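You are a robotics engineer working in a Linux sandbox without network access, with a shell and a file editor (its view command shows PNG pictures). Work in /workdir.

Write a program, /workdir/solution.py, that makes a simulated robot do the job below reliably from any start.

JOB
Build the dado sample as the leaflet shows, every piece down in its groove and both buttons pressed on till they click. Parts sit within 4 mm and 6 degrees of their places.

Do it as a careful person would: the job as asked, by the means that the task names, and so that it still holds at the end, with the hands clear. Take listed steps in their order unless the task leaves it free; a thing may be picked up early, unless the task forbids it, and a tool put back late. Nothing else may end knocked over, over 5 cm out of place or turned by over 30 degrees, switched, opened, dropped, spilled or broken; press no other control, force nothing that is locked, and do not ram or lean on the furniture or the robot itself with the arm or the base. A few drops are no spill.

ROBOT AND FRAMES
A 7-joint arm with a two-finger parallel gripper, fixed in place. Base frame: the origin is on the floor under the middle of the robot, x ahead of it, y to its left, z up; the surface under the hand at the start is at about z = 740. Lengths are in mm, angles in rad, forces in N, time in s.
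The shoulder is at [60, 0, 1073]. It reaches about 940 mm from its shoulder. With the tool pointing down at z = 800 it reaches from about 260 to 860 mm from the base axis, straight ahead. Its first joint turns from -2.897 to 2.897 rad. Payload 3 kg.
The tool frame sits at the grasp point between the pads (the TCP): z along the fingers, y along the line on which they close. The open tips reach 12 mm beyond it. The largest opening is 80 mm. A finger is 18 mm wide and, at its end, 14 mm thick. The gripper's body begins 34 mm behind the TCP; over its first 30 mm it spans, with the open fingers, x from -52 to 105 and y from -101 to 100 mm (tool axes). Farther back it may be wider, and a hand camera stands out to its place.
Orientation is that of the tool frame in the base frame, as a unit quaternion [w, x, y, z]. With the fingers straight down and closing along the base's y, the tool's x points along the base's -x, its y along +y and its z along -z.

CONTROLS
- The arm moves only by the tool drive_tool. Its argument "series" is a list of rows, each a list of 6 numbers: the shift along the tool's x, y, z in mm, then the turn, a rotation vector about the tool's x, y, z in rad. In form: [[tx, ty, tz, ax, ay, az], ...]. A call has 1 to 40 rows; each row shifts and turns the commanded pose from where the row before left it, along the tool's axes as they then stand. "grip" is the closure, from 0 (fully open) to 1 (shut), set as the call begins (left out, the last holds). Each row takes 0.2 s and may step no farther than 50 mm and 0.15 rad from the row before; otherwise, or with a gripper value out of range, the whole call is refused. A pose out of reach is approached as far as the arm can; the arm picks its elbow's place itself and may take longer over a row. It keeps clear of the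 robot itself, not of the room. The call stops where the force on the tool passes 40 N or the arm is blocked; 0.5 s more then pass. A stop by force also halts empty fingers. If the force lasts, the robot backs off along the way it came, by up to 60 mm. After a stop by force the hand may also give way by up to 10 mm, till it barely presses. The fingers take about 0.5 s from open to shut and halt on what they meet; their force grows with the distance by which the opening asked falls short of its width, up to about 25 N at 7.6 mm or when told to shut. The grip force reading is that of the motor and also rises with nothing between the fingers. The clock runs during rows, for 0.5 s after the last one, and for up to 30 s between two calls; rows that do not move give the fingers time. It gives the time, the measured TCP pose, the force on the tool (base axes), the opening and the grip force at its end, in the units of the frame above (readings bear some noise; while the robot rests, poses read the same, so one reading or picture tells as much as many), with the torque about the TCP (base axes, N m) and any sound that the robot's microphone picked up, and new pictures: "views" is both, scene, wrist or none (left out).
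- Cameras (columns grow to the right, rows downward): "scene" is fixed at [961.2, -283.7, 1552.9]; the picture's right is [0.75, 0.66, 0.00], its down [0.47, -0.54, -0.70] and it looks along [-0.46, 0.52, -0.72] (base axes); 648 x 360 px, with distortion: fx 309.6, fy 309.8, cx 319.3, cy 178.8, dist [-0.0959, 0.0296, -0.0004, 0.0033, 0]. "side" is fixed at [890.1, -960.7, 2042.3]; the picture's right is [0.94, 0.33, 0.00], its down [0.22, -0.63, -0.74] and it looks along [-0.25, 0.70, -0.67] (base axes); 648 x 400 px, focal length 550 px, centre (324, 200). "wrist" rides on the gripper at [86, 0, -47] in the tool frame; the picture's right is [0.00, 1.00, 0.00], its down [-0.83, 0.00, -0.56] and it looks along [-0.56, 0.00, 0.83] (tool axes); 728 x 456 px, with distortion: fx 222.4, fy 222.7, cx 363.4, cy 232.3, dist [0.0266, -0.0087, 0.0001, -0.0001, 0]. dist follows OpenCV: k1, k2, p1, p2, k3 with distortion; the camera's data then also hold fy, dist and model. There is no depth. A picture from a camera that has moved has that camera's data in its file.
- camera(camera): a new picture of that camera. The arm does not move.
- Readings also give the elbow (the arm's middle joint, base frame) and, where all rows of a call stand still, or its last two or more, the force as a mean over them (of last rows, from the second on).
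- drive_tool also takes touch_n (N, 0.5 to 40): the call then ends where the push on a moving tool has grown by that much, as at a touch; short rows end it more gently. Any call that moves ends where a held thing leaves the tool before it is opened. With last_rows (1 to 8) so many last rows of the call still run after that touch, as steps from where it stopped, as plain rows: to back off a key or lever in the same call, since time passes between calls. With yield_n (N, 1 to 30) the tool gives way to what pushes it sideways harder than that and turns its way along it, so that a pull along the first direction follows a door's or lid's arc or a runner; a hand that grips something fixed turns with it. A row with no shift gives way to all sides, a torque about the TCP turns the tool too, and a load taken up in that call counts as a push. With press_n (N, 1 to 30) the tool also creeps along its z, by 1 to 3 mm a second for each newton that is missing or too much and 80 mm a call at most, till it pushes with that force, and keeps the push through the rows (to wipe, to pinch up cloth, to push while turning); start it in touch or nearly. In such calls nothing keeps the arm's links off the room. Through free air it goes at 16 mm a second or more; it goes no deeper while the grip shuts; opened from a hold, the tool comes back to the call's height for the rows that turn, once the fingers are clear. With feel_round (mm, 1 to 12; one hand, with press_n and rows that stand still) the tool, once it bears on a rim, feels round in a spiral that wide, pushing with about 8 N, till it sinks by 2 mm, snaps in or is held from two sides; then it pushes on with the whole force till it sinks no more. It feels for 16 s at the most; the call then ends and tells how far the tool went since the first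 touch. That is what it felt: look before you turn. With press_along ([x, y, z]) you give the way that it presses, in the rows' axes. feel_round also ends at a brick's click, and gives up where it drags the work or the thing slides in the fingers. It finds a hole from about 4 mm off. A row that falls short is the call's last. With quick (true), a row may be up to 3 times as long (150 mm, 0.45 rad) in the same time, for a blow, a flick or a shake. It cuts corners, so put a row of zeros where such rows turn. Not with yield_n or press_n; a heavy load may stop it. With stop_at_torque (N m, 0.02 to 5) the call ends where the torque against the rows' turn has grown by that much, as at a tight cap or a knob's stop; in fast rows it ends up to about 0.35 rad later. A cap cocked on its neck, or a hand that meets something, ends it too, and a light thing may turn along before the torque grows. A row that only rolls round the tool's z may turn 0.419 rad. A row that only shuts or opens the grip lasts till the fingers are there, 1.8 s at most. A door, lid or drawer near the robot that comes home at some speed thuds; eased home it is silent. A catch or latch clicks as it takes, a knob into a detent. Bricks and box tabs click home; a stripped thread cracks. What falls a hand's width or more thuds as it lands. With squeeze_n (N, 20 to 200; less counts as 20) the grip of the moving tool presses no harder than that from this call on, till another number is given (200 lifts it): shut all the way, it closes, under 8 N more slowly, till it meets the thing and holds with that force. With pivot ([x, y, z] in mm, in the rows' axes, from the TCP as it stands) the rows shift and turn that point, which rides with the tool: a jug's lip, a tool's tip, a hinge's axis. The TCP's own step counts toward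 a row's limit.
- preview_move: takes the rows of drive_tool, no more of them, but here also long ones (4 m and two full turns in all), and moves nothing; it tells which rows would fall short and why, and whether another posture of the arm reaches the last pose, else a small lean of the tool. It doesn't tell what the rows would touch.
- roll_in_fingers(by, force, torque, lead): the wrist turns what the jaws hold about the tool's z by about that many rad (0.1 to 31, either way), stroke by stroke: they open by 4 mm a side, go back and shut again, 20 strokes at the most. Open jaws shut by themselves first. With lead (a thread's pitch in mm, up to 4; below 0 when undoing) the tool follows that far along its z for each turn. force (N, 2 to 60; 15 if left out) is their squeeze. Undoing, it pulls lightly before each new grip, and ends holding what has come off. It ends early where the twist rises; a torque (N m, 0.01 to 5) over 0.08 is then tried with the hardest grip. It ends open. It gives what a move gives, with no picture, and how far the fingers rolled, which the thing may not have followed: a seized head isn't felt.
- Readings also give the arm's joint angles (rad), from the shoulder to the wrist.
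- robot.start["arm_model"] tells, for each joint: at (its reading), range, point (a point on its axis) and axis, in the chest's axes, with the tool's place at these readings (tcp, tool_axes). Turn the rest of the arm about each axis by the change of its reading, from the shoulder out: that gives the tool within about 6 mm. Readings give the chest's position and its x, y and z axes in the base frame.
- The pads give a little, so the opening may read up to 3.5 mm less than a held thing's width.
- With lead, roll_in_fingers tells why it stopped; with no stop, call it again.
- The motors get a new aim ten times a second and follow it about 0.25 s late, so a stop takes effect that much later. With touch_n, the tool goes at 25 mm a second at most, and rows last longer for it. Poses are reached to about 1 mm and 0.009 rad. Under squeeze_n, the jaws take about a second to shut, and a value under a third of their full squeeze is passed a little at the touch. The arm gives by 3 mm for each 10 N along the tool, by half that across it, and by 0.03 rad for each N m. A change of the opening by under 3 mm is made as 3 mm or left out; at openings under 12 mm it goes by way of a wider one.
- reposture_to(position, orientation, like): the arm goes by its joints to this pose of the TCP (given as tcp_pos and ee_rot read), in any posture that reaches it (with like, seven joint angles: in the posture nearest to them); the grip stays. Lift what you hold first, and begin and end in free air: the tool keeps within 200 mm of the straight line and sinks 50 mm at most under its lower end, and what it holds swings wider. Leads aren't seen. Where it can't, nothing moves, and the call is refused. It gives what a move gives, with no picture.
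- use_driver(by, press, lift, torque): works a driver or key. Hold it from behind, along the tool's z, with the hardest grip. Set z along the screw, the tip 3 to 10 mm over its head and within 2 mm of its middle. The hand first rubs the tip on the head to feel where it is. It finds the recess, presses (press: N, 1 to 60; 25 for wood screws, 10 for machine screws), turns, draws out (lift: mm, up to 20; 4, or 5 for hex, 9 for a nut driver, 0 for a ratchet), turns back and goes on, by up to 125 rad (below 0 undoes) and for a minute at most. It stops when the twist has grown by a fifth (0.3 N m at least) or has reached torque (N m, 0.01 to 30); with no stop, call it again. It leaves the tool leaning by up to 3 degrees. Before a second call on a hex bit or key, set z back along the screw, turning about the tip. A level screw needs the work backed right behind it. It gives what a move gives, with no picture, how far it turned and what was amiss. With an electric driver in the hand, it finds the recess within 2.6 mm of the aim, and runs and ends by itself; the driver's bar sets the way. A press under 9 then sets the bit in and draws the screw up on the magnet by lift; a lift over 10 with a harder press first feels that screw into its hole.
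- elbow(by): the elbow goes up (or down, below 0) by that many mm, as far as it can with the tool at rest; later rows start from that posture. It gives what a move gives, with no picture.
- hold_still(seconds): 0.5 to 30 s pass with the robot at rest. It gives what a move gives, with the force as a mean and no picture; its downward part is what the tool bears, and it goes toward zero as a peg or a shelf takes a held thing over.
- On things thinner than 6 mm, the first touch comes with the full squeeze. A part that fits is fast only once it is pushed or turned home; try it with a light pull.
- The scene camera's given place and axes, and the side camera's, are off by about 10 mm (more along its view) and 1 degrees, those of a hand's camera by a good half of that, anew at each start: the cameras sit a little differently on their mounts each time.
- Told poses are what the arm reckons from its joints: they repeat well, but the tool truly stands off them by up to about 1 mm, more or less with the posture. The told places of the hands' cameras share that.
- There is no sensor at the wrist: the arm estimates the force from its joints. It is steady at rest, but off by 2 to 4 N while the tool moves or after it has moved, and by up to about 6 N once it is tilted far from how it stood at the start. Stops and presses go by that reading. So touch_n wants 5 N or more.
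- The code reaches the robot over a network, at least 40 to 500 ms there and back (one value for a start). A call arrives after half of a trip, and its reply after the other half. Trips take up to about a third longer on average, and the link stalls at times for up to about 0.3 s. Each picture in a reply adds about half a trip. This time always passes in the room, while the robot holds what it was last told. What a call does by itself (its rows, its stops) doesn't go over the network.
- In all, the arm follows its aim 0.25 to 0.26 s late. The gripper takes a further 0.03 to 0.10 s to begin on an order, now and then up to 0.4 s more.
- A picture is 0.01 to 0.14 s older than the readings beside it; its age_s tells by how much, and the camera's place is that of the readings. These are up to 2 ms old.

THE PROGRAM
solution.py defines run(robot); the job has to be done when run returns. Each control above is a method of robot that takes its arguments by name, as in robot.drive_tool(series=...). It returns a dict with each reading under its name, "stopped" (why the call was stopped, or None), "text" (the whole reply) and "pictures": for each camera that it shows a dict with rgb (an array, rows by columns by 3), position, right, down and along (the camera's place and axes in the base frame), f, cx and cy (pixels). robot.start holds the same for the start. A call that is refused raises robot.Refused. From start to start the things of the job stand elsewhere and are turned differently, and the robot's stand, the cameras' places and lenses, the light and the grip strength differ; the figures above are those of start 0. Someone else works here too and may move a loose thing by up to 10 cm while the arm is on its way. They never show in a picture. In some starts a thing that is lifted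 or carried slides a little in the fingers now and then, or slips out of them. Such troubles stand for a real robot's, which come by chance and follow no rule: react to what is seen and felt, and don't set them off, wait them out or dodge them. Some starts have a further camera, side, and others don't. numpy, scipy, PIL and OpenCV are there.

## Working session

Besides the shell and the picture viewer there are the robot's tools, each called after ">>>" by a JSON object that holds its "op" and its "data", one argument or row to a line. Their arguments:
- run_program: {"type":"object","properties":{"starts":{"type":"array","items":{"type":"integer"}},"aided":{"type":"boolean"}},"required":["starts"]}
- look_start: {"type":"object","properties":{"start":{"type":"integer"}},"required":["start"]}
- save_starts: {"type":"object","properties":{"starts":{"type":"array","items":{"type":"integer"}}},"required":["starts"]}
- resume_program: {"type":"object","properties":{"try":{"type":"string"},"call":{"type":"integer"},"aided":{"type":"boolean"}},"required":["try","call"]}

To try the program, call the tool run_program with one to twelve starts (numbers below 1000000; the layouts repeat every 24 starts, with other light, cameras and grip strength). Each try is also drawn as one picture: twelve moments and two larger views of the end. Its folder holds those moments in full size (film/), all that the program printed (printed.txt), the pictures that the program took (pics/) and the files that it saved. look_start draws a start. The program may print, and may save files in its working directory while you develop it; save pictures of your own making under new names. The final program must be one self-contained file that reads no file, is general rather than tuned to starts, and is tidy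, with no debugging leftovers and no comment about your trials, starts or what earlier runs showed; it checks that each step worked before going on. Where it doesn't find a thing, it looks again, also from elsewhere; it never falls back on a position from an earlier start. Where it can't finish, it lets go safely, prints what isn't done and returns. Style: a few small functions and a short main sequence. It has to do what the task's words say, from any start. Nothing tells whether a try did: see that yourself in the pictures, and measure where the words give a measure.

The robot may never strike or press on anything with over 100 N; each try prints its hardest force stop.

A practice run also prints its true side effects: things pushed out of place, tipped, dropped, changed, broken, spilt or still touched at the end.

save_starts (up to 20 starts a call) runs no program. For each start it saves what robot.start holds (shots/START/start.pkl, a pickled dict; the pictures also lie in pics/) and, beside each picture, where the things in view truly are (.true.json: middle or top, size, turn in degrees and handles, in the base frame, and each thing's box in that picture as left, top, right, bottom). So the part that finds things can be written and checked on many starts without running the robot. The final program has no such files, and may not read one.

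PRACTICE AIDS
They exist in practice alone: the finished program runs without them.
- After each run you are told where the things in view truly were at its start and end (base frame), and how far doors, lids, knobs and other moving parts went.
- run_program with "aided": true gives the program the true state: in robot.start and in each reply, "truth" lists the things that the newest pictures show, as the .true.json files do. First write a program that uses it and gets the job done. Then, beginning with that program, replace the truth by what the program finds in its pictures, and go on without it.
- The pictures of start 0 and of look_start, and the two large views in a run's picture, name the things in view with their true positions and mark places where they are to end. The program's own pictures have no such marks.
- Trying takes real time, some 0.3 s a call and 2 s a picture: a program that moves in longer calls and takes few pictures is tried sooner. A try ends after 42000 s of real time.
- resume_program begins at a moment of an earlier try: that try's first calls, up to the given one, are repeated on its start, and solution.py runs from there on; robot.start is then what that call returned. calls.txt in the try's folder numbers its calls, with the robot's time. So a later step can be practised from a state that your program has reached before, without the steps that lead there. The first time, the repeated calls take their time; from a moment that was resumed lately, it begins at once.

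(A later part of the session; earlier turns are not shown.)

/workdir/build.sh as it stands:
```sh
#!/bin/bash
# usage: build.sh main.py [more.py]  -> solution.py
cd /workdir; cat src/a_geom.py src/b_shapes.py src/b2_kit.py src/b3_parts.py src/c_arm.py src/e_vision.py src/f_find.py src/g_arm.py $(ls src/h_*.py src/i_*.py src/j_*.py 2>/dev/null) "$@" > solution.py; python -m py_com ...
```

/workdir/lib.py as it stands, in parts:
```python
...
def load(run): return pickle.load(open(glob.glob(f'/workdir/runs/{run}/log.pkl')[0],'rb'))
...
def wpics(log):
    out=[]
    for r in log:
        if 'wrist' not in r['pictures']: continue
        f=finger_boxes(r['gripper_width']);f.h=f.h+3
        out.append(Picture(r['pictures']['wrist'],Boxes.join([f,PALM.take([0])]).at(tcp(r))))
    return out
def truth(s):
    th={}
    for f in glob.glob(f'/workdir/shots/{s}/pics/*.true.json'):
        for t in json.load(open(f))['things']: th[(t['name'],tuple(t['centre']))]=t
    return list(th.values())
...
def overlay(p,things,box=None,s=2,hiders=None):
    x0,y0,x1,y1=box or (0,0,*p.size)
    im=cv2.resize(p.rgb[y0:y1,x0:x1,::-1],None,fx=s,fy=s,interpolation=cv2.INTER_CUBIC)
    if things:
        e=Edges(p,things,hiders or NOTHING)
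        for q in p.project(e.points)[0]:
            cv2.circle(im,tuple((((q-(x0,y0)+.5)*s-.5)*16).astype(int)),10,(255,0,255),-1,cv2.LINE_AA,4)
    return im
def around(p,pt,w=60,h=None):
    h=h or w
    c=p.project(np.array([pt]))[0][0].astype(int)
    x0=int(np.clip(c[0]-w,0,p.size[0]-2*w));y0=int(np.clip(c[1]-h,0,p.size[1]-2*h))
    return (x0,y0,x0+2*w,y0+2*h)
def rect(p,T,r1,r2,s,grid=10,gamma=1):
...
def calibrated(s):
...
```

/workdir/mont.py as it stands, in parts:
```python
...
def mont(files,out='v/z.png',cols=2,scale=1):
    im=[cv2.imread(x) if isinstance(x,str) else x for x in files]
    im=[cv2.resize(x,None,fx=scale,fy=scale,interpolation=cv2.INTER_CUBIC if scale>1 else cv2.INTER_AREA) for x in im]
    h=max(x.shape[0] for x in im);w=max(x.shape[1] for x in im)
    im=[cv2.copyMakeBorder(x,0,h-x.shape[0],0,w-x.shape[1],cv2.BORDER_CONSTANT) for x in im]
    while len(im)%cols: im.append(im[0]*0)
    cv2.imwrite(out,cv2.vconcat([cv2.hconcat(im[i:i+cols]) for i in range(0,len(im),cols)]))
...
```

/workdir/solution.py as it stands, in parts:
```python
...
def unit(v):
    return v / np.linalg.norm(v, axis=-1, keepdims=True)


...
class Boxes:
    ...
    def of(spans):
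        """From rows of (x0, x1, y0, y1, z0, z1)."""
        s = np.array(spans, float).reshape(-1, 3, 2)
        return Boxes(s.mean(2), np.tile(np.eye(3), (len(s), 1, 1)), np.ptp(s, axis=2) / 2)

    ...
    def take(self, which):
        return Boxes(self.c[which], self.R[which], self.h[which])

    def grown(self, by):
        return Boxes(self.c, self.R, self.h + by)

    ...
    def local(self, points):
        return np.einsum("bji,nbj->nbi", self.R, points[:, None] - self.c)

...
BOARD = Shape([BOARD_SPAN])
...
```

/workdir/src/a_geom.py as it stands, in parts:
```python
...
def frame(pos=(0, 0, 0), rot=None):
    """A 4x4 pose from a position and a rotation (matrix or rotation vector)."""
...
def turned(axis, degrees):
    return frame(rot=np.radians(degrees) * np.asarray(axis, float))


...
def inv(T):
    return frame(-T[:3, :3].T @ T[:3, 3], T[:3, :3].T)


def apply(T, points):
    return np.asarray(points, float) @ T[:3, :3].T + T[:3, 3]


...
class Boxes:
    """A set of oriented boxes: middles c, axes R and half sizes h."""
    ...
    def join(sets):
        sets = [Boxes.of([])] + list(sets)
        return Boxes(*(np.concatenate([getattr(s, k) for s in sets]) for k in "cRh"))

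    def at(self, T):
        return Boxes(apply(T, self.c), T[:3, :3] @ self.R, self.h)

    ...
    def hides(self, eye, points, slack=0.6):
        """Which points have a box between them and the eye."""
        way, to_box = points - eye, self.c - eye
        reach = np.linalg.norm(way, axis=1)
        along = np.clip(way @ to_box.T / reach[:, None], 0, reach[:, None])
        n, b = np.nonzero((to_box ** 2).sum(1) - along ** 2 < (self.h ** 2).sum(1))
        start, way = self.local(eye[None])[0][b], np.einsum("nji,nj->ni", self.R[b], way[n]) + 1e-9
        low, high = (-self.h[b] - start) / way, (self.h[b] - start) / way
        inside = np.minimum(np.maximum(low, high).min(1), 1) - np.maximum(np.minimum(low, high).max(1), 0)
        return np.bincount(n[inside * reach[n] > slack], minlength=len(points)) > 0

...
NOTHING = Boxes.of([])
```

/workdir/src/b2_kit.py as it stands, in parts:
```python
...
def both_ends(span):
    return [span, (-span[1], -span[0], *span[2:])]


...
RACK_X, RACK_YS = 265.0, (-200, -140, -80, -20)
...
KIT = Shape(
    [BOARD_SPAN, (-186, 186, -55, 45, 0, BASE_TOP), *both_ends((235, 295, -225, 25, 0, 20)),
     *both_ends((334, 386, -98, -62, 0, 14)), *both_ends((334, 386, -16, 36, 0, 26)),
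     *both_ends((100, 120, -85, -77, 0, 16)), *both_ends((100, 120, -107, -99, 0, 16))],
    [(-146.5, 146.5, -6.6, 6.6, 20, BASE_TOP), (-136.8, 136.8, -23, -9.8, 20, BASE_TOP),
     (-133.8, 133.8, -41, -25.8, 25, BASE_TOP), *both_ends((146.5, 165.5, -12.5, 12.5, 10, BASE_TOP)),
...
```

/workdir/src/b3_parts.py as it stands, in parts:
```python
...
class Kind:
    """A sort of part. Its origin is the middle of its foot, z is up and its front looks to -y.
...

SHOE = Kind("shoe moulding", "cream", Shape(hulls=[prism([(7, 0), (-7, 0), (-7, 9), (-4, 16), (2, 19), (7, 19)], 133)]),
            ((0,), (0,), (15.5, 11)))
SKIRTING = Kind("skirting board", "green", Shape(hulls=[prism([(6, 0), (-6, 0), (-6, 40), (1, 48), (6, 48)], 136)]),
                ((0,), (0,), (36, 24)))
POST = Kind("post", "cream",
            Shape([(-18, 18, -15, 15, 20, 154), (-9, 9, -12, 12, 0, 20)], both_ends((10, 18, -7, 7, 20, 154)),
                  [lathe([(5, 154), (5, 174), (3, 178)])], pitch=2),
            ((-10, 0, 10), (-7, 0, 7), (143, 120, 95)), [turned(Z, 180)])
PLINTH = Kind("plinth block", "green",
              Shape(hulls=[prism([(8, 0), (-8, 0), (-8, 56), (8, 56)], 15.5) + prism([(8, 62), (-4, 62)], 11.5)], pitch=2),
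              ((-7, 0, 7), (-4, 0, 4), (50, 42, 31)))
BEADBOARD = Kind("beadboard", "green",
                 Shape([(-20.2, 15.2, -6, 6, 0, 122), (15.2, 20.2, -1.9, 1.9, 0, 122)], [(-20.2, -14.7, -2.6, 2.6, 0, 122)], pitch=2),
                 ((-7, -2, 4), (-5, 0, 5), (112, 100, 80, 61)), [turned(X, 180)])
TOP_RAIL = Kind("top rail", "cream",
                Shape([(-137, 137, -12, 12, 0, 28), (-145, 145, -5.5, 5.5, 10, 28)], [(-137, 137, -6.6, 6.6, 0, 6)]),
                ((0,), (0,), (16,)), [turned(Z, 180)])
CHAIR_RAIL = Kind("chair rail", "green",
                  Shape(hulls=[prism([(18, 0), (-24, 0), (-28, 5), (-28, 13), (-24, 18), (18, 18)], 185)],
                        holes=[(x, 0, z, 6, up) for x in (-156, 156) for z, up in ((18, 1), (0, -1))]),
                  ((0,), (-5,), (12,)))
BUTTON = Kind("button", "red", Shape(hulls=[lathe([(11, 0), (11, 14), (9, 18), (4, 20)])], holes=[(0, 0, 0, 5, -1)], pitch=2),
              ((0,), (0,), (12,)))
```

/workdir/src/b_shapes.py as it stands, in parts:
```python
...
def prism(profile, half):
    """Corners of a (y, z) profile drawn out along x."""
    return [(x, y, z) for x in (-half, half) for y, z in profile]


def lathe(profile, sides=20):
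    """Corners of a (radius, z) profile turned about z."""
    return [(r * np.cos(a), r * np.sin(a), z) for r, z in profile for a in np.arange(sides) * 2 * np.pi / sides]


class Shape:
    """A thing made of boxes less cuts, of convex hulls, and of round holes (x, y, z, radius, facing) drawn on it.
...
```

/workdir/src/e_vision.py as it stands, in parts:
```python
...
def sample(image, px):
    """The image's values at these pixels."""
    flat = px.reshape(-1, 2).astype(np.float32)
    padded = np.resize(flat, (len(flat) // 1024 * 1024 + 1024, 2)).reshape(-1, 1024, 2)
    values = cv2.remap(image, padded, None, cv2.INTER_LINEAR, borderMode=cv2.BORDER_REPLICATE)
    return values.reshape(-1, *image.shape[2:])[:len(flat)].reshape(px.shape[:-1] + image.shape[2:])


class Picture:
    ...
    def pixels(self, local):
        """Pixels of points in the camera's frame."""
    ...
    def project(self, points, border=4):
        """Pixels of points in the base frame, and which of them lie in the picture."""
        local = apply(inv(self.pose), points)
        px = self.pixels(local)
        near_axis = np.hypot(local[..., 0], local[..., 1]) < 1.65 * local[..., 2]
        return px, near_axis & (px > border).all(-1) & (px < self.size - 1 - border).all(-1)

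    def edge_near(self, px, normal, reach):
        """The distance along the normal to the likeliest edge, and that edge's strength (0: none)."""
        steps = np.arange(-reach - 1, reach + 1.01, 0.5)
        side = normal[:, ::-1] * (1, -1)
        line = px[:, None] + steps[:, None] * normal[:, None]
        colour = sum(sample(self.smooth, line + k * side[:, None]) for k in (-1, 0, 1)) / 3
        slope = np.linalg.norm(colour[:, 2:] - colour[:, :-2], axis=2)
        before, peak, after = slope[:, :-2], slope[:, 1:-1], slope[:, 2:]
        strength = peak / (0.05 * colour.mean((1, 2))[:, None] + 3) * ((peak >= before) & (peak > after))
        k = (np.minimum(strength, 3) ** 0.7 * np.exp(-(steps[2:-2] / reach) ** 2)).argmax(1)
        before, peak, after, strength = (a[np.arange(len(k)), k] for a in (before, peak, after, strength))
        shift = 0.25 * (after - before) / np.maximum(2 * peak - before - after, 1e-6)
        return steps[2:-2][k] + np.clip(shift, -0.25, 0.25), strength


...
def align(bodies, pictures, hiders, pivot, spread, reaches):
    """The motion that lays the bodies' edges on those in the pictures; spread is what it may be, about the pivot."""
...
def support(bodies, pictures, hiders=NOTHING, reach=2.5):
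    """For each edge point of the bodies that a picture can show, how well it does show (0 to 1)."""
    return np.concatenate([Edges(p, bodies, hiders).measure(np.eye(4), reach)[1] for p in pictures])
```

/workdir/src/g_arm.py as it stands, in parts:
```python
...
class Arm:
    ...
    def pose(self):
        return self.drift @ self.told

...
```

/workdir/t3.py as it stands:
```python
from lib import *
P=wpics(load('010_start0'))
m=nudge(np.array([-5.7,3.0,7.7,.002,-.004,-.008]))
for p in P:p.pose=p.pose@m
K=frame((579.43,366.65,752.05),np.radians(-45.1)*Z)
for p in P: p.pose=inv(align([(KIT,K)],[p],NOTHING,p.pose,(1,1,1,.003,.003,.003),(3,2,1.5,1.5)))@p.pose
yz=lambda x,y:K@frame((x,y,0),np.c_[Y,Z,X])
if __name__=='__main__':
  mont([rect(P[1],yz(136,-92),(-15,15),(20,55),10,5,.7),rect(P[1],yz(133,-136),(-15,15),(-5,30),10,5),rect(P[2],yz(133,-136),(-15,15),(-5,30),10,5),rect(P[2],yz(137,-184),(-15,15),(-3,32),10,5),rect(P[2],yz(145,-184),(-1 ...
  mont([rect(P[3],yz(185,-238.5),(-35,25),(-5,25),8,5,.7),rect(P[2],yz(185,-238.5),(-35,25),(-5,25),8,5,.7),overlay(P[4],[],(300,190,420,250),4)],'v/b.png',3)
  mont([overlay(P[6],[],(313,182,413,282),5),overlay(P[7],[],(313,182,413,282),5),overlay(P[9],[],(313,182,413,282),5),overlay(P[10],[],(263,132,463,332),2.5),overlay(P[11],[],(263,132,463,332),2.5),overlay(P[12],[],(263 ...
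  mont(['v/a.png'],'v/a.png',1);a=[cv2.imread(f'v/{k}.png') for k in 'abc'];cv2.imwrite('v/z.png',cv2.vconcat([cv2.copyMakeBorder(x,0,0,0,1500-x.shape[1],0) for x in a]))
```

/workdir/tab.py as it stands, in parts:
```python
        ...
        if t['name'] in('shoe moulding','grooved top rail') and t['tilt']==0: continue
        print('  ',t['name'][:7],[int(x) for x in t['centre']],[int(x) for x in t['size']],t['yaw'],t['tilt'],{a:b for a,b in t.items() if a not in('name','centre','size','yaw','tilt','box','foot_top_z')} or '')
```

View /workdir/v/z.png

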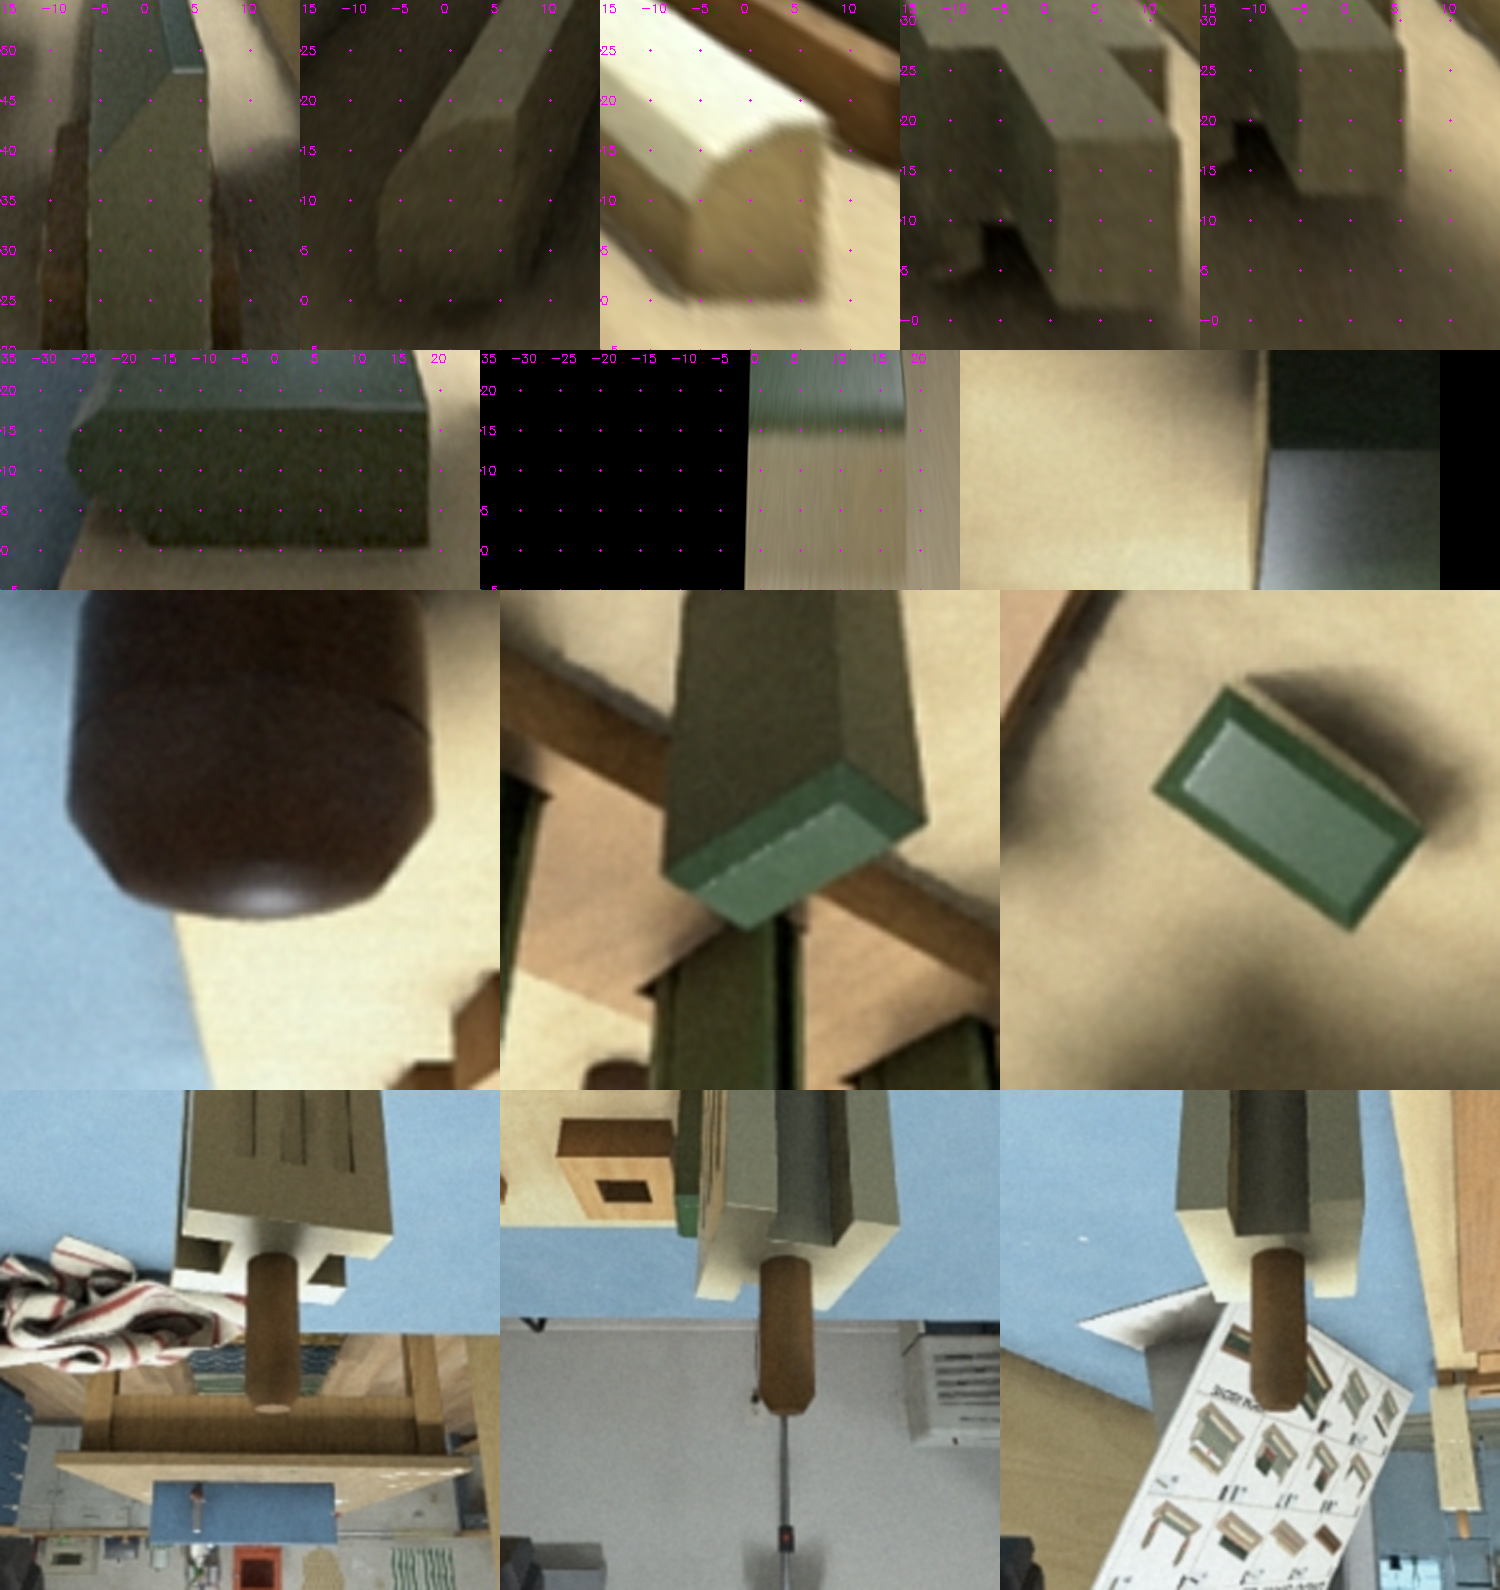

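```bash
cd /workdir && cat > t4.py <<'EOF'
from t3 import *
P5=wpics(load('005_start0'))[:14]
for p in P5:
    p.pose=p.pose@m; p.pose=inv(align([(KIT,K)],[p],NOTHING,p.pose,(1,1,1,.003,.003,.003),(3,2,1.5,1.5)))@p.pose
ALL=P+P5
H=Boxes.join([KIT.solid.at(K)]+[BEADBOARD.shape.solid.at(K@frame((x,y,0))) for x in(-265,265) for y in RACK_YS])
FL=(5,5,.05,1e-4,1e-4,.1)
def fitdims(make,x,T,pics,steps=(1,.5,.25,.12),spread=FL,hid=H):
    x=np.array(x,float)
    def sc(x,T,rs=(2,1.5)):
        sh=make(*x);T=align([(sh,T)],pics,hid,T,spread,rs)@T
        return support([(sh,T)],pics,hid,3).mean(),T
    b,T=sc(x,T,(12,8,6,4,3,2,2,1.5))
    for st in steps:
        for rep in range(3):
            ch=0
            for i in range(len(x)):
                for d in(st,-st):
                    y=x.copy();y[i]+=d
                    s,T2=sc(y,T)
                    if s>b+1e-3: b,T,x,ch=s,T2,y,1;break
            if not ch: break
    print(x,round(b,2),(inv(K)@T)[:3,3]);return make(*x),T
near=lambda T,r:[p for p in ALL if np.linalg.norm(p.pose[:3,3]-T[:3,3])<r and p.project(T[:3,3][None])[1][0]]
if __name__=='__main__':
    T=frame((209,475,752),np.radians(130)*Z)
    pl=fitdims(lambda a,b,h,c,d:Shape(hulls=[prism([(b,0),(-b,0),(-b,h),(b,h)],a)+prism([(d,62),(-d,62)],c)],pitch=1.5),(15.5,8,58,12.5,5),T,near(T,260))
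    T=frame((792,270,740),np.radians(122)*Z)
    po=fitdims(lambda a,b,h,g,w,r,h2,h3,r2:Shape([(-a,a,-b,b,20,h),(-9,9,-12,12,0,20)],both_ends((g,a,-w,w,20,h)),[lathe([(r,h),(r,h2),(r2,h3)])],pitch=2),(18,15,150,10,7,4.5,175,178,3),T,P[10:13])
    T=K@frame((-185,-91,0))
    print(len(near(T,230)))
    Tb=K@frame((415,-185,0))
    mont([overlay(P[7],[pl],(303,132,423,282),3),overlay(P[10],[po],(303,132,423,282),3),overlay(P[11],[po],(303,132,423,282),3),overlay(P[6],[],(283,92,443,292),2.25)]+[overlay(p,[],around(p,T[:3,3]+10*Z,30,37),6) for p in (P[5],P5[7],P5[2],P5[6])],cols=4)
EOF
python t4.py
```

```text
[15.5   7.75 58.88 11.62  5.25] 0.71 [-338.23 -186.22    0.22]
[ 18.12  15.13 149.63   9.     6.5    4.88 176.5  178.     3.  ] 0.59 [218.84  81.53 -12.18]
4
```

View /workdir/v/z.png

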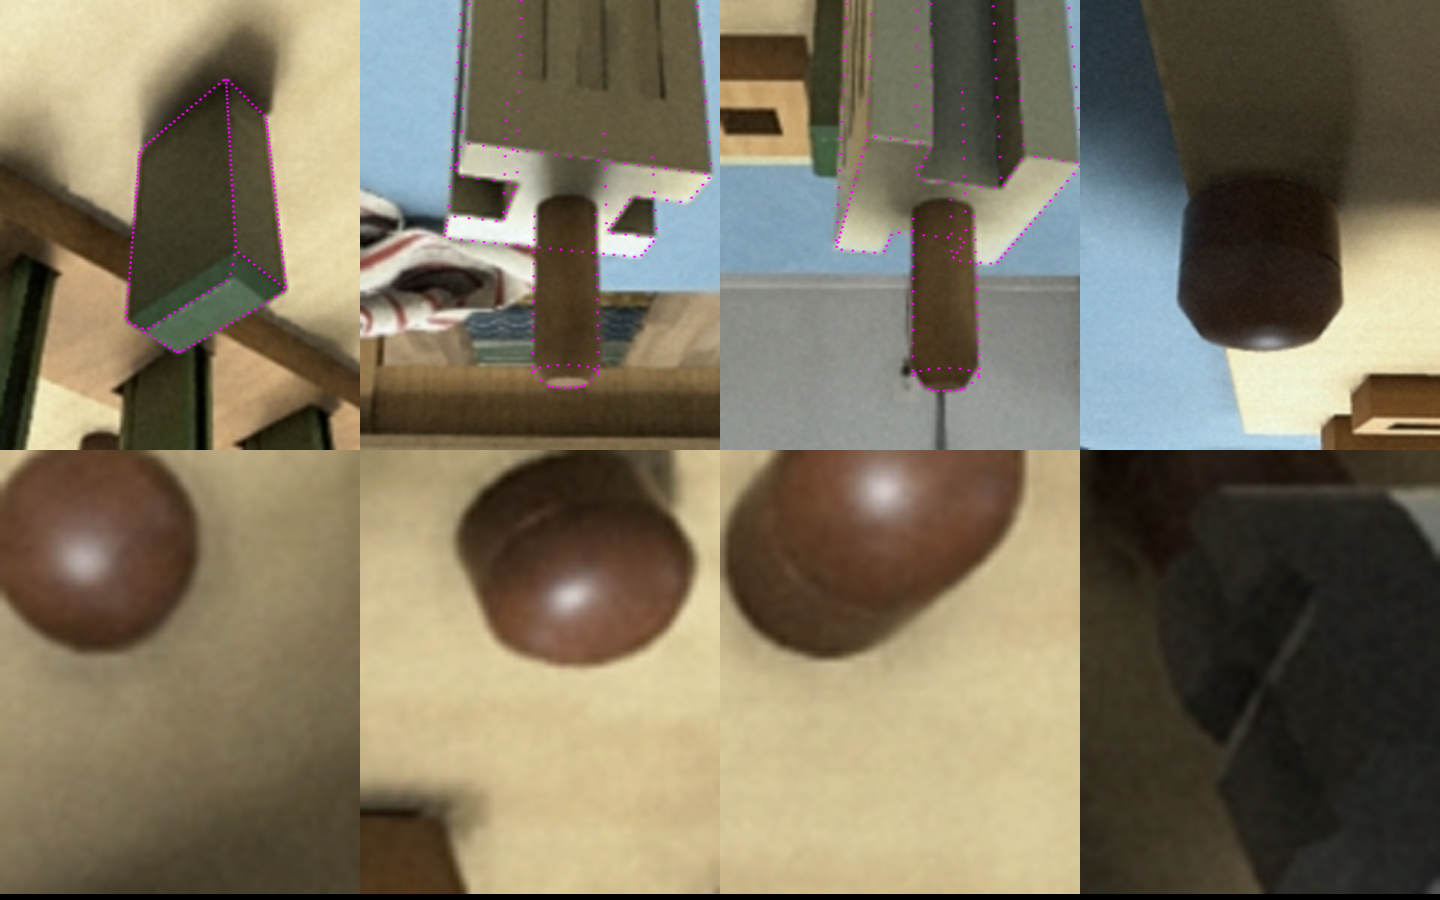

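```bash
cd /workdir && python - <<'EOF'
s=open('src/a_geom.py').read()
s=s.replace('''        along = np.clip(way @ to_box.T / reach[:, None], 0, reach[:, None])
        n, b = np.nonzero((to_box ** 2).sum(1) - along ** 2 < (self.h ** 2).sum(1))
''','''        n, b = np.nonzero((to_box ** 2).sum(1) - (way @ to_box.T / reach[:, None]) ** 2 < (self.h ** 2).sum(1))
''')
open('src/a_geom.py','w').write(s)
EOF
cat > t5.py <<'EOF'
from t4 import *
T=frame((792,270,740),np.radians(122)*Z)
po=fitdims(lambda a,b,h,g,w,r,h2,h3,r2:Shape([(-a,a,-b,b,20,h),(-9,9,-12,12,0,20)],both_ends((g,a,-w,w,20,h)),[lathe([(r,h),(r,h2),(r2,h3)])],pitch=2),(18,15,150,9,6.5,4.75,175,178,3),T,P[10:13],steps=(.5,.25,.12))
def red(p,T):
    best=None
    g=np.stack(np.meshgrid(np.arange(-25,26,2),np.arange(-25,26,2),[6,12,18]),-1).reshape(-1,3,3).astype(float)
    sc=0
    for q in p:
        c=sample(q.smooth,q.project(apply(T,g))[0]); sc=sc+((c[...,0]>1.3*c[...,1])&(c[...,1]<110)).sum(1)
    return T@frame((*g[sc==sc.max()][:,0,:2].mean(0),0))
T=red([P[5],P5[7],P5[2],P[0]],K@frame((-185,-100,0)))
mk=lambda r,h1,r2,h2:Shape(hulls=[lathe([(r,0),(r,h1),(r2,h2)],24)],pitch=2)
b1=fitdims(mk,(11,18,7,22),T,[P[5],P5[7],P5[2],P5[12]])
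T=red([P[6],P[0],P5[9]],K@frame((415,-185,0)))
b2=fitdims(mk,(11,18,7,22),T,[P[6],P[0],P5[9],P5[0]])
T=K@frame((0,-136,0));pics=[p for p in ALL if p.project(apply(T,[(133,0,0),(-133,0,0)]))[1].any() and p.pose[2,3]<1000]
H2=Boxes.join([H,SKIRTING.shape.outline.at(K@frame((0,-92,0))),TOP_RAIL.shape.outline.at(K@frame((0,-184,0)))])
sh=fitdims(lambda a,b,c,d,e,f,l:Shape(hulls=[prism([(7,0),(-7,0),(-7,a),(b,c),(d,e),(7,f)],l)]),(10,-4.5,14.5,1.5,18,18.5,133),T,pics,hid=H2,steps=(.5,.25))
sk=fitdims(lambda a,b,l:Shape(hulls=[prism([(6,0),(-6,0),(-6,a),(b,48),(6,48)],l)]),(38,2,136),K@frame((0,-92,0)),pics,steps=(.5,.25))
tr=fitdims(lambda l,l2,w,z,g,d,t:Shape([(-l,l,-12,12,0,t),(-l2,l2,-w,w,z,t)],[(-l,l,-g,g,0,d)]),(137,145,5.5,13,6.6,10,28),K@frame((0,-184,0)),pics,steps=(.5,.25))
ch=fitdims(lambda a,b,c,d,r,x,l:Shape(hulls=[prism([(18,0),(a,0),(-28,b),(-28,c),(d,18),(18,18)],l)],holes=[(k*x,0,18,r,1) for k in(-1,1)]),(-17,9,14,-24,6,156,185),K@frame((0,-238.5,0)),pics,steps=(.5,.25))
mont([overlay(P[6],[b2],(303,172,423,292),3),overlay(P5[7],[b1],around(P5[7],b1[1][:3,3]+10*Z,30),6),overlay(P[2],[sh],around(P[2],apply(sh[1],(133,0,10)),30),6),overlay(P[2],[tr],around(P[2],apply(tr[1],(140,0,14)),45),4)],cols=4)
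EOF
python t5.py
```

```text
[ 18.13  15.12 149.63   9.     6.5    5.   175.5  178.     3.  ] 0.66 [218.83  81.5  -12.17]
[ 9.5 17.   4.5 21. ] 0.36 [-181.46 -108.61   -0.01]
[ 9.5 19.5  7.  22. ] 0.19 [ 417.03 -192.4     0.  ]
[  9.    -4.5   14.25   2.    18.5   19.   132.75] 0.57 [   0.27 -136.19    0.08]
[ 38.5   2.  136. ] 0.55 [  0.13 -92.15  -0.04]
[136.5  145.     5.5   13.75   6.6   10.25  28.  ] 0.56 [   0.21 -184.21   -0.2 ]
[-17.     9.5   14.5  -23.5    5.75 155.75 184.75] 0.58 [   0.27 -238.41   -0.06]
```

View /workdir/v/z.png

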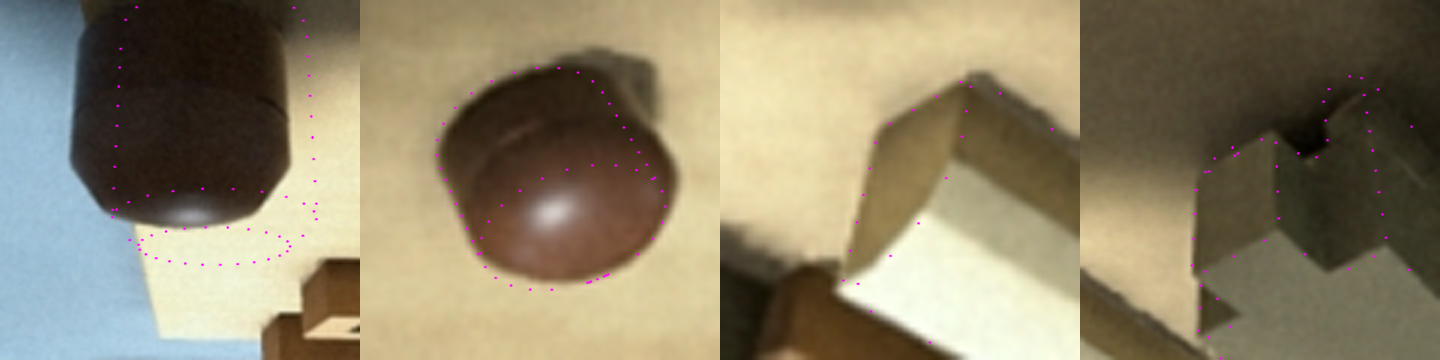

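```bash
cd /workdir && cat > t5.py <<'EOF'
from t4 import *
from scipy.optimize import minimize
mk=lambda r,h1,r2,h2,r3,h3:Shape(hulls=[lathe([(r,0),(r,h1),(r2,h2),(r3,h3)],24)],pitch=2)
sets=[([P[5],P5[7],P5[2]],(-182,-108)),([P[6],P[0],P5[9]],(418,-185))]
masks=[]
def cost(x):
    c=0
    for k,(ps,_) in enumerate(sets):
        T=K@frame((x[6+2*k],x[7+2*k],0));pts=apply(T,lathe([(x[0],0),(x[0],x[1]),(x[2],x[3]),(x[4],x[5])],32))
        for p in ps:
            b=around(p,apply(K,(*sets[k][1],10)),60);im=p.smooth[b[1]:b[3],b[0]:b[2]]
            mk_=((im[...,0]>1.22*im[...,1])&(im[...,1]<100))|(im.sum(2)<90)
            mk_=ndimage.binary_fill_holes(mk_)
            h=cv2.convexHull(((p.project(pts)[0]-b[:2]+.5)*4*16-8).astype(np.int32));r=np.zeros((480,480),np.uint8);cv2.fillConvexPoly(r,h,255,8,4)
            r=cv2.resize(r,(120,120),interpolation=cv2.INTER_AREA)/255.
            c+=(r*(1-2*mk_)).sum()/mk_.sum()**.5
    return c
x=np.array([11,15,8,19,4,20,-182,-108,418,-185.])
for i in range(2): x=minimize(cost,x,method='Powell',options=dict(xtol=.05,ftol=1e-4,maxfev=700)).x
print(x)
b=mk(*x[:6]);T1=K@frame((x[6],x[7],0));T2=K@frame((x[8],x[9],0))
mont([overlay(P[6],[(b,T2)],(303,172,423,292),3),overlay(P5[7],[(b,T1)],around(P5[7],T1[:3,3]+10*Z,30),6),overlay(P[5],[(b,T1)],around(P[5],T1[:3,3]+10*Z,30),6),rect(P[6],T2@turned(X,90),(-15,15),(-5,25),12,5,.6)],cols=4)
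EOF
python t5.py
```

```text
[   9.95   14.14    2.82   15.27   -0.87   16.89 -183.18 -108.16  419.59 -189.49]
```

View /workdir/v/z.png

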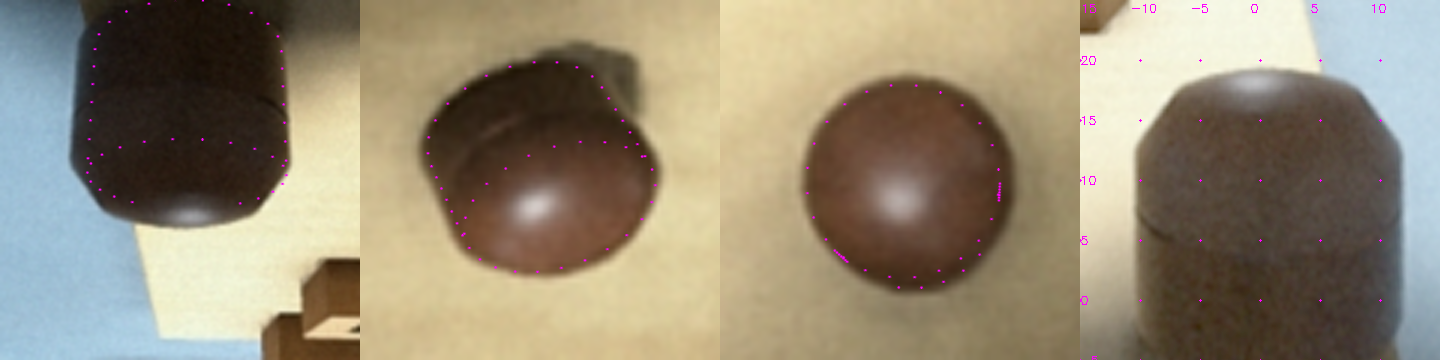

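```bash
cd /workdir && cat > t5.py <<'EOF'
from t4 import *
mk=lambda r,h1,r2,h2:Shape(hulls=[lathe([(r,0),(r,h1),(r2,h2)],24)],pitch=2)
def mk2(*x):
    s=mk(*x);s.crease[:]=False;return s
b1=fitdims(mk2,(11,14,7,18),K@frame((-183,-108,0)),[P[5],P5[7],P5[2]],steps=(.5,.25))
b2=fitdims(mk2,(11,14,7,18),K@frame((420,-190,0)),[P[6],P[0],P5[9]],steps=(.5,.25))
mont([overlay(P[6],[b2],(303,152,423,292),3),overlay(P5[7],[b1],around(P5[7],b1[1][:3,3]+10*Z,30),6),overlay(P[5],[b1],around(P[5],b1[1][:3,3]+10*Z,30),6),rect(P[6],b2[1]@turned(X,90),(-15,15),(-8,25),12,5,.6)],cols=4)
EOF
python t5.py
```

```text
[10.75 13.25  7.   18.  ] 0.72 [-183.09 -108.28   -0.01]
[10.5  13.25  6.75 17.5 ] 0.76 [ 420.77 -189.43   -0.  ]
```

View /workdir/v/z.png

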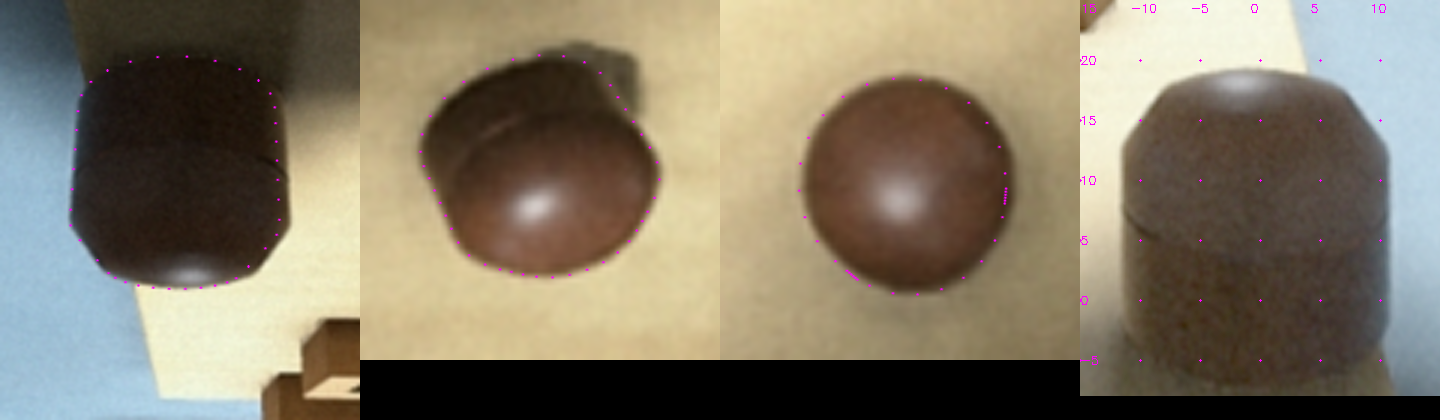

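```bash
cd /workdir && python - <<'EOF'
s=open('src/b3_parts.py').read()
s=s[:s.index('SHOE = ')]+'''SHOE = Kind("shoe moulding", "cream",
            Shape(hulls=[prism([(7, 0), (-7, 0), (-7, 9), (-4.4, 14.4), (1.6, 18.3), (7, 19)], 133)]),
            ((0,), (0,), (15.5, 11)))
SKIRTING = Kind("skirting board", "green", Shape(hulls=[prism([(6, 0), (-6, 0), (-6, 38.3), (2, 48), (6, 48)], 136)]),
                ((0,), (0,), (35, 24)))
POST = Kind("post", "cream",
            Shape([(-18, 18, -15, 15, 20, 150), (-9, 9, -12, 12, 0, 20)], both_ends((9, 18, -6.5, 6.5, 20, 150)),
                  [lathe([(5, 150), (5, 175.5), (3, 178)])], pitch=2),
            ((-10, 0, 10), (-7, 0, 7), (144, 120, 95)), [turned(Z, 180)])
PLINTH = Kind("plinth block", "green",
              Shape(hulls=[prism([(8, 0), (-8, 0), (-8, 59), (8, 59)], 15.5) + prism([(5, 62), (-5, 62)], 12.3)], pitch=2),
              ((-7, 0, 7), (-4, 0, 4), (52, 44, 31)), [turned(Z, 180)])
BEADBOARD = Kind("beadboard", "green",
                 Shape([(-20.2, 15.2, -6, 6, 0, 122), (15.2, 20.2, -1.9, 1.9, 0, 122)],
                       [(-20.2, -14.7, -2.6, 2.6, 0, 122)], pitch=2),
                 ((-7, -2, 4), (-5, 0, 5), (112, 100, 80, 61)), [turned(X, 180)])
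TOP_RAIL = Kind("top rail", "cream",
                Shape([(-136.5, 136.5, -12, 12, 0, 28), (-145, 145, -5.5, 5.5, 14, 28)], [(-136.5, 136.5, -6.6, 6.6, 0, 10)]),
                ((0,), (0,), (16,)), [turned(Z, 180)])
CHAIR_RAIL = Kind("chair rail", "green",
                  Shape(hulls=[prism([(18, 0), (-17, 0), (-28, 9.3), (-28, 14.3), (-23.7, 18), (18, 18)], 185)],
                        holes=[(x, 0, z, 5.8, up) for x in (-156, 156) for z, up in ((18, 1), (0, -1))]),
                  ((0,), (-5,), (12,)))
BUTTON = Kind("button", "red",
              Shape(hulls=[lathe([(11, 0), (11, 12.6), (10.6, 13.6), (7.4, 16.9), (6.5, 17.3)])], holes=[(0, 0, 0, 5, -1)]),
              ((0,), (0,), (11.5,)))
'''
open('src/b3_parts.py','w').write(s)
s=open('src/e_vision.py').read()
s=s.replace('''    def edge_near(''','''    def render(self, boxes):
        """For each pixel the distance to the nearest of the boxes, and that box's number (-1: none)."""
        grid = np.stack(np.meshgrid(*(np.arange(0.5, n, 2) for n in self.size)), -1)
        flat = cv2.undistortPoints(((grid - self.centre) / self.focal).reshape(-1, 1, 2), np.eye(3), self.dist)
        rays = unit(np.c_[flat[:, 0], np.ones(len(flat))]).reshape(*grid.shape[:2], 3) @ self.pose[:3, :3].T
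        depth, number = np.full(grid.shape[:2], 1e4), np.full(grid.shape[:2], -1)
        corners, starts = apply(inv(self.pose), boxes.corners()).reshape(-1, 8, 3), boxes.local(self.pose[None, :3, 3])[0]
        for k, px in enumerate(self.pixels(corners) / 2):
            (x0, y0), (x1, y1) = np.clip([px.min(0) - 4, px.max(0) + 5], 0, 1e4).astype(int)
            window = np.s_[y0:y1, x0:x1] if corners[k, :, 2].min() > 5 else np.s_[:, :]
            way = np.moveaxis(rays[window] @ boxes.R[k], 2, 0) + 1e-9
            middle, half = -starts[k][:, None, None] / way, boxes.h[k][:, None, None] / np.abs(way)
            enter = (middle - half).max(0)
            hit = (enter < (middle + half).min(0)) & (enter > 0) & (enter < depth[window])
            depth[window][hit], number[window][hit] = enter[hit], k
        return (image.repeat(2, 0).repeat(2, 1)[:self.size[1], :self.size[0]] for image in (depth, number))

    def edge_near(''')
open('src/e_vision.py','w').write(s)
EOF
cat > t6.py <<'EOF'
from lib import *
S={}
t0=time.time()
for s in range(24):
    P,m,K=calibrated(s)
    B=[('table',Boxes.of([(-520,560,-310,90,-20,-12)]).at(K)),('board',BOARD.solid.at(K)),('wood',KIT.solid.take(KIT.solid.c[:,2]>0).at(K))]+[('bead',BEADBOARD.shape.solid.at(K@frame((x,y,0)))) for x in(-265,265) for y in RACK_YS]
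    B+=[('skirt',Boxes.of([(-136,136,-6,6,0,44)]).at(K@frame((0,-92,0))))]
    if s not in(5,6,7,21): B+=[('shoe',Boxes.of([(-133,133,-6,7,0,16)]).at(K@frame((0,-136,0)))),('top',TOP_RAIL.shape.solid.at(K@frame((0,-184,0))))]
    if s not in(1,6,8,10,11,13,14,19,20): B+=[('chair',CHAIR_RAIL.shape.outline.at(K@frame((0,-238.5,0))))]
    for t in truth(s):
        if t['tilt']==0 and t['name'] in('fluted post','plinth block'):
            k=POST if 'post' in t['name'] else PLINTH
            B+=[(k.name[:6],(k.shape.solid if k is POST else k.shape.outline).at(frame((*t['centre'][:2],t['foot_top_z'][0]),np.radians(t['yaw'])*Z)))]
    if s==0: B+=[('button',Boxes.of([(-8,8,-8,8,0,16)]).at(K@frame(p))) for p in((-183,-108,0),(420.7,-189.4,0))]
    ref=[]
    L={}
    for p in P:
        BB=B+[('hand',p.blockers.grown(4))]
        names=sorted({n for n,_ in BB});ids=np.array([names.index(n) for n,b in BB for _ in b.c]+[-1])
        d,n=p.render(Boxes.join([b for _,b in BB]));lab=ids[n]
        for i,nm in enumerate(names):
            mk=cv2.erode((lab==i).astype(np.uint8),np.ones((4,4)))>0
            L.setdefault(nm,[]).append(p.smooth[mk])
    L={k:np.concatenate(v) for k,v in L.items()}
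    ref=np.median(L['board'],0);print(ref.round(),end='')
    for k,v in L.items():
        if len(v): S.setdefault(k,[]).append((v[np.random.randint(len(v),size=1500)],ref))
print(time.time()-t0)
pickle.dump(S,open('cache/col.pkl','wb'))
ims=[]
for k,v in S.items():
    if k=='hand': continue
    l=np.concatenate([np.log((a+8)/(r+8)) for a,r in v])
    im=np.full((300,300,3),255,np.uint8)
    h=np.histogram2d(l[:,2]-l[:,0],l[:,1]-l[:,0],300,[(-.6,1.2),(-.6,.9)])[0][::-1]
    im[:]=np.clip(255-70*np.log1p(h*3),0,255)[...,None]
    for g in np.arange(-.6,1.2,.2):
        cv2.line(im,(int((g+.6)*200),0),(int((g+.6)*200),300),(0,0,255) if abs(g)<.01 else (255,200,200));cv2.line(im,(0,300-int((g+.6)/1.8*300)),(300,300-int((g+.6)/1.8*300)),(0,0,255) if abs(g)<.01 else (255,200,200))
    cv2.putText(im,k+' '+str(np.percentile(l.mean(1),[5,50,95]).round(1)),(5,15),0,.5,(255,0,0));ims.append(im)
mont(ims,cols=4)
EOF
python t6.py
```

```text
[208. 191. 147.][252. 217. 152.][236. 207. 158.][197. 169. 123.][246. 225. 180.][241. 214. 162.][235. 200. 151.][225. 196. 152.][205. 166. 117.][220. 192. 140.][220. 184. 128.][225. 194. 141.][210. 176. 127.][220. 193. 138.][206. 174. 126.][241. 206. 147.][193. 171. 131.][227. 197. 140.][159. 137.  95.][222. 185. 127.][212. 174. 119.][215. 186. 141.][230. 214. 164.][212. 192. 148.]8.640953063964844
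```

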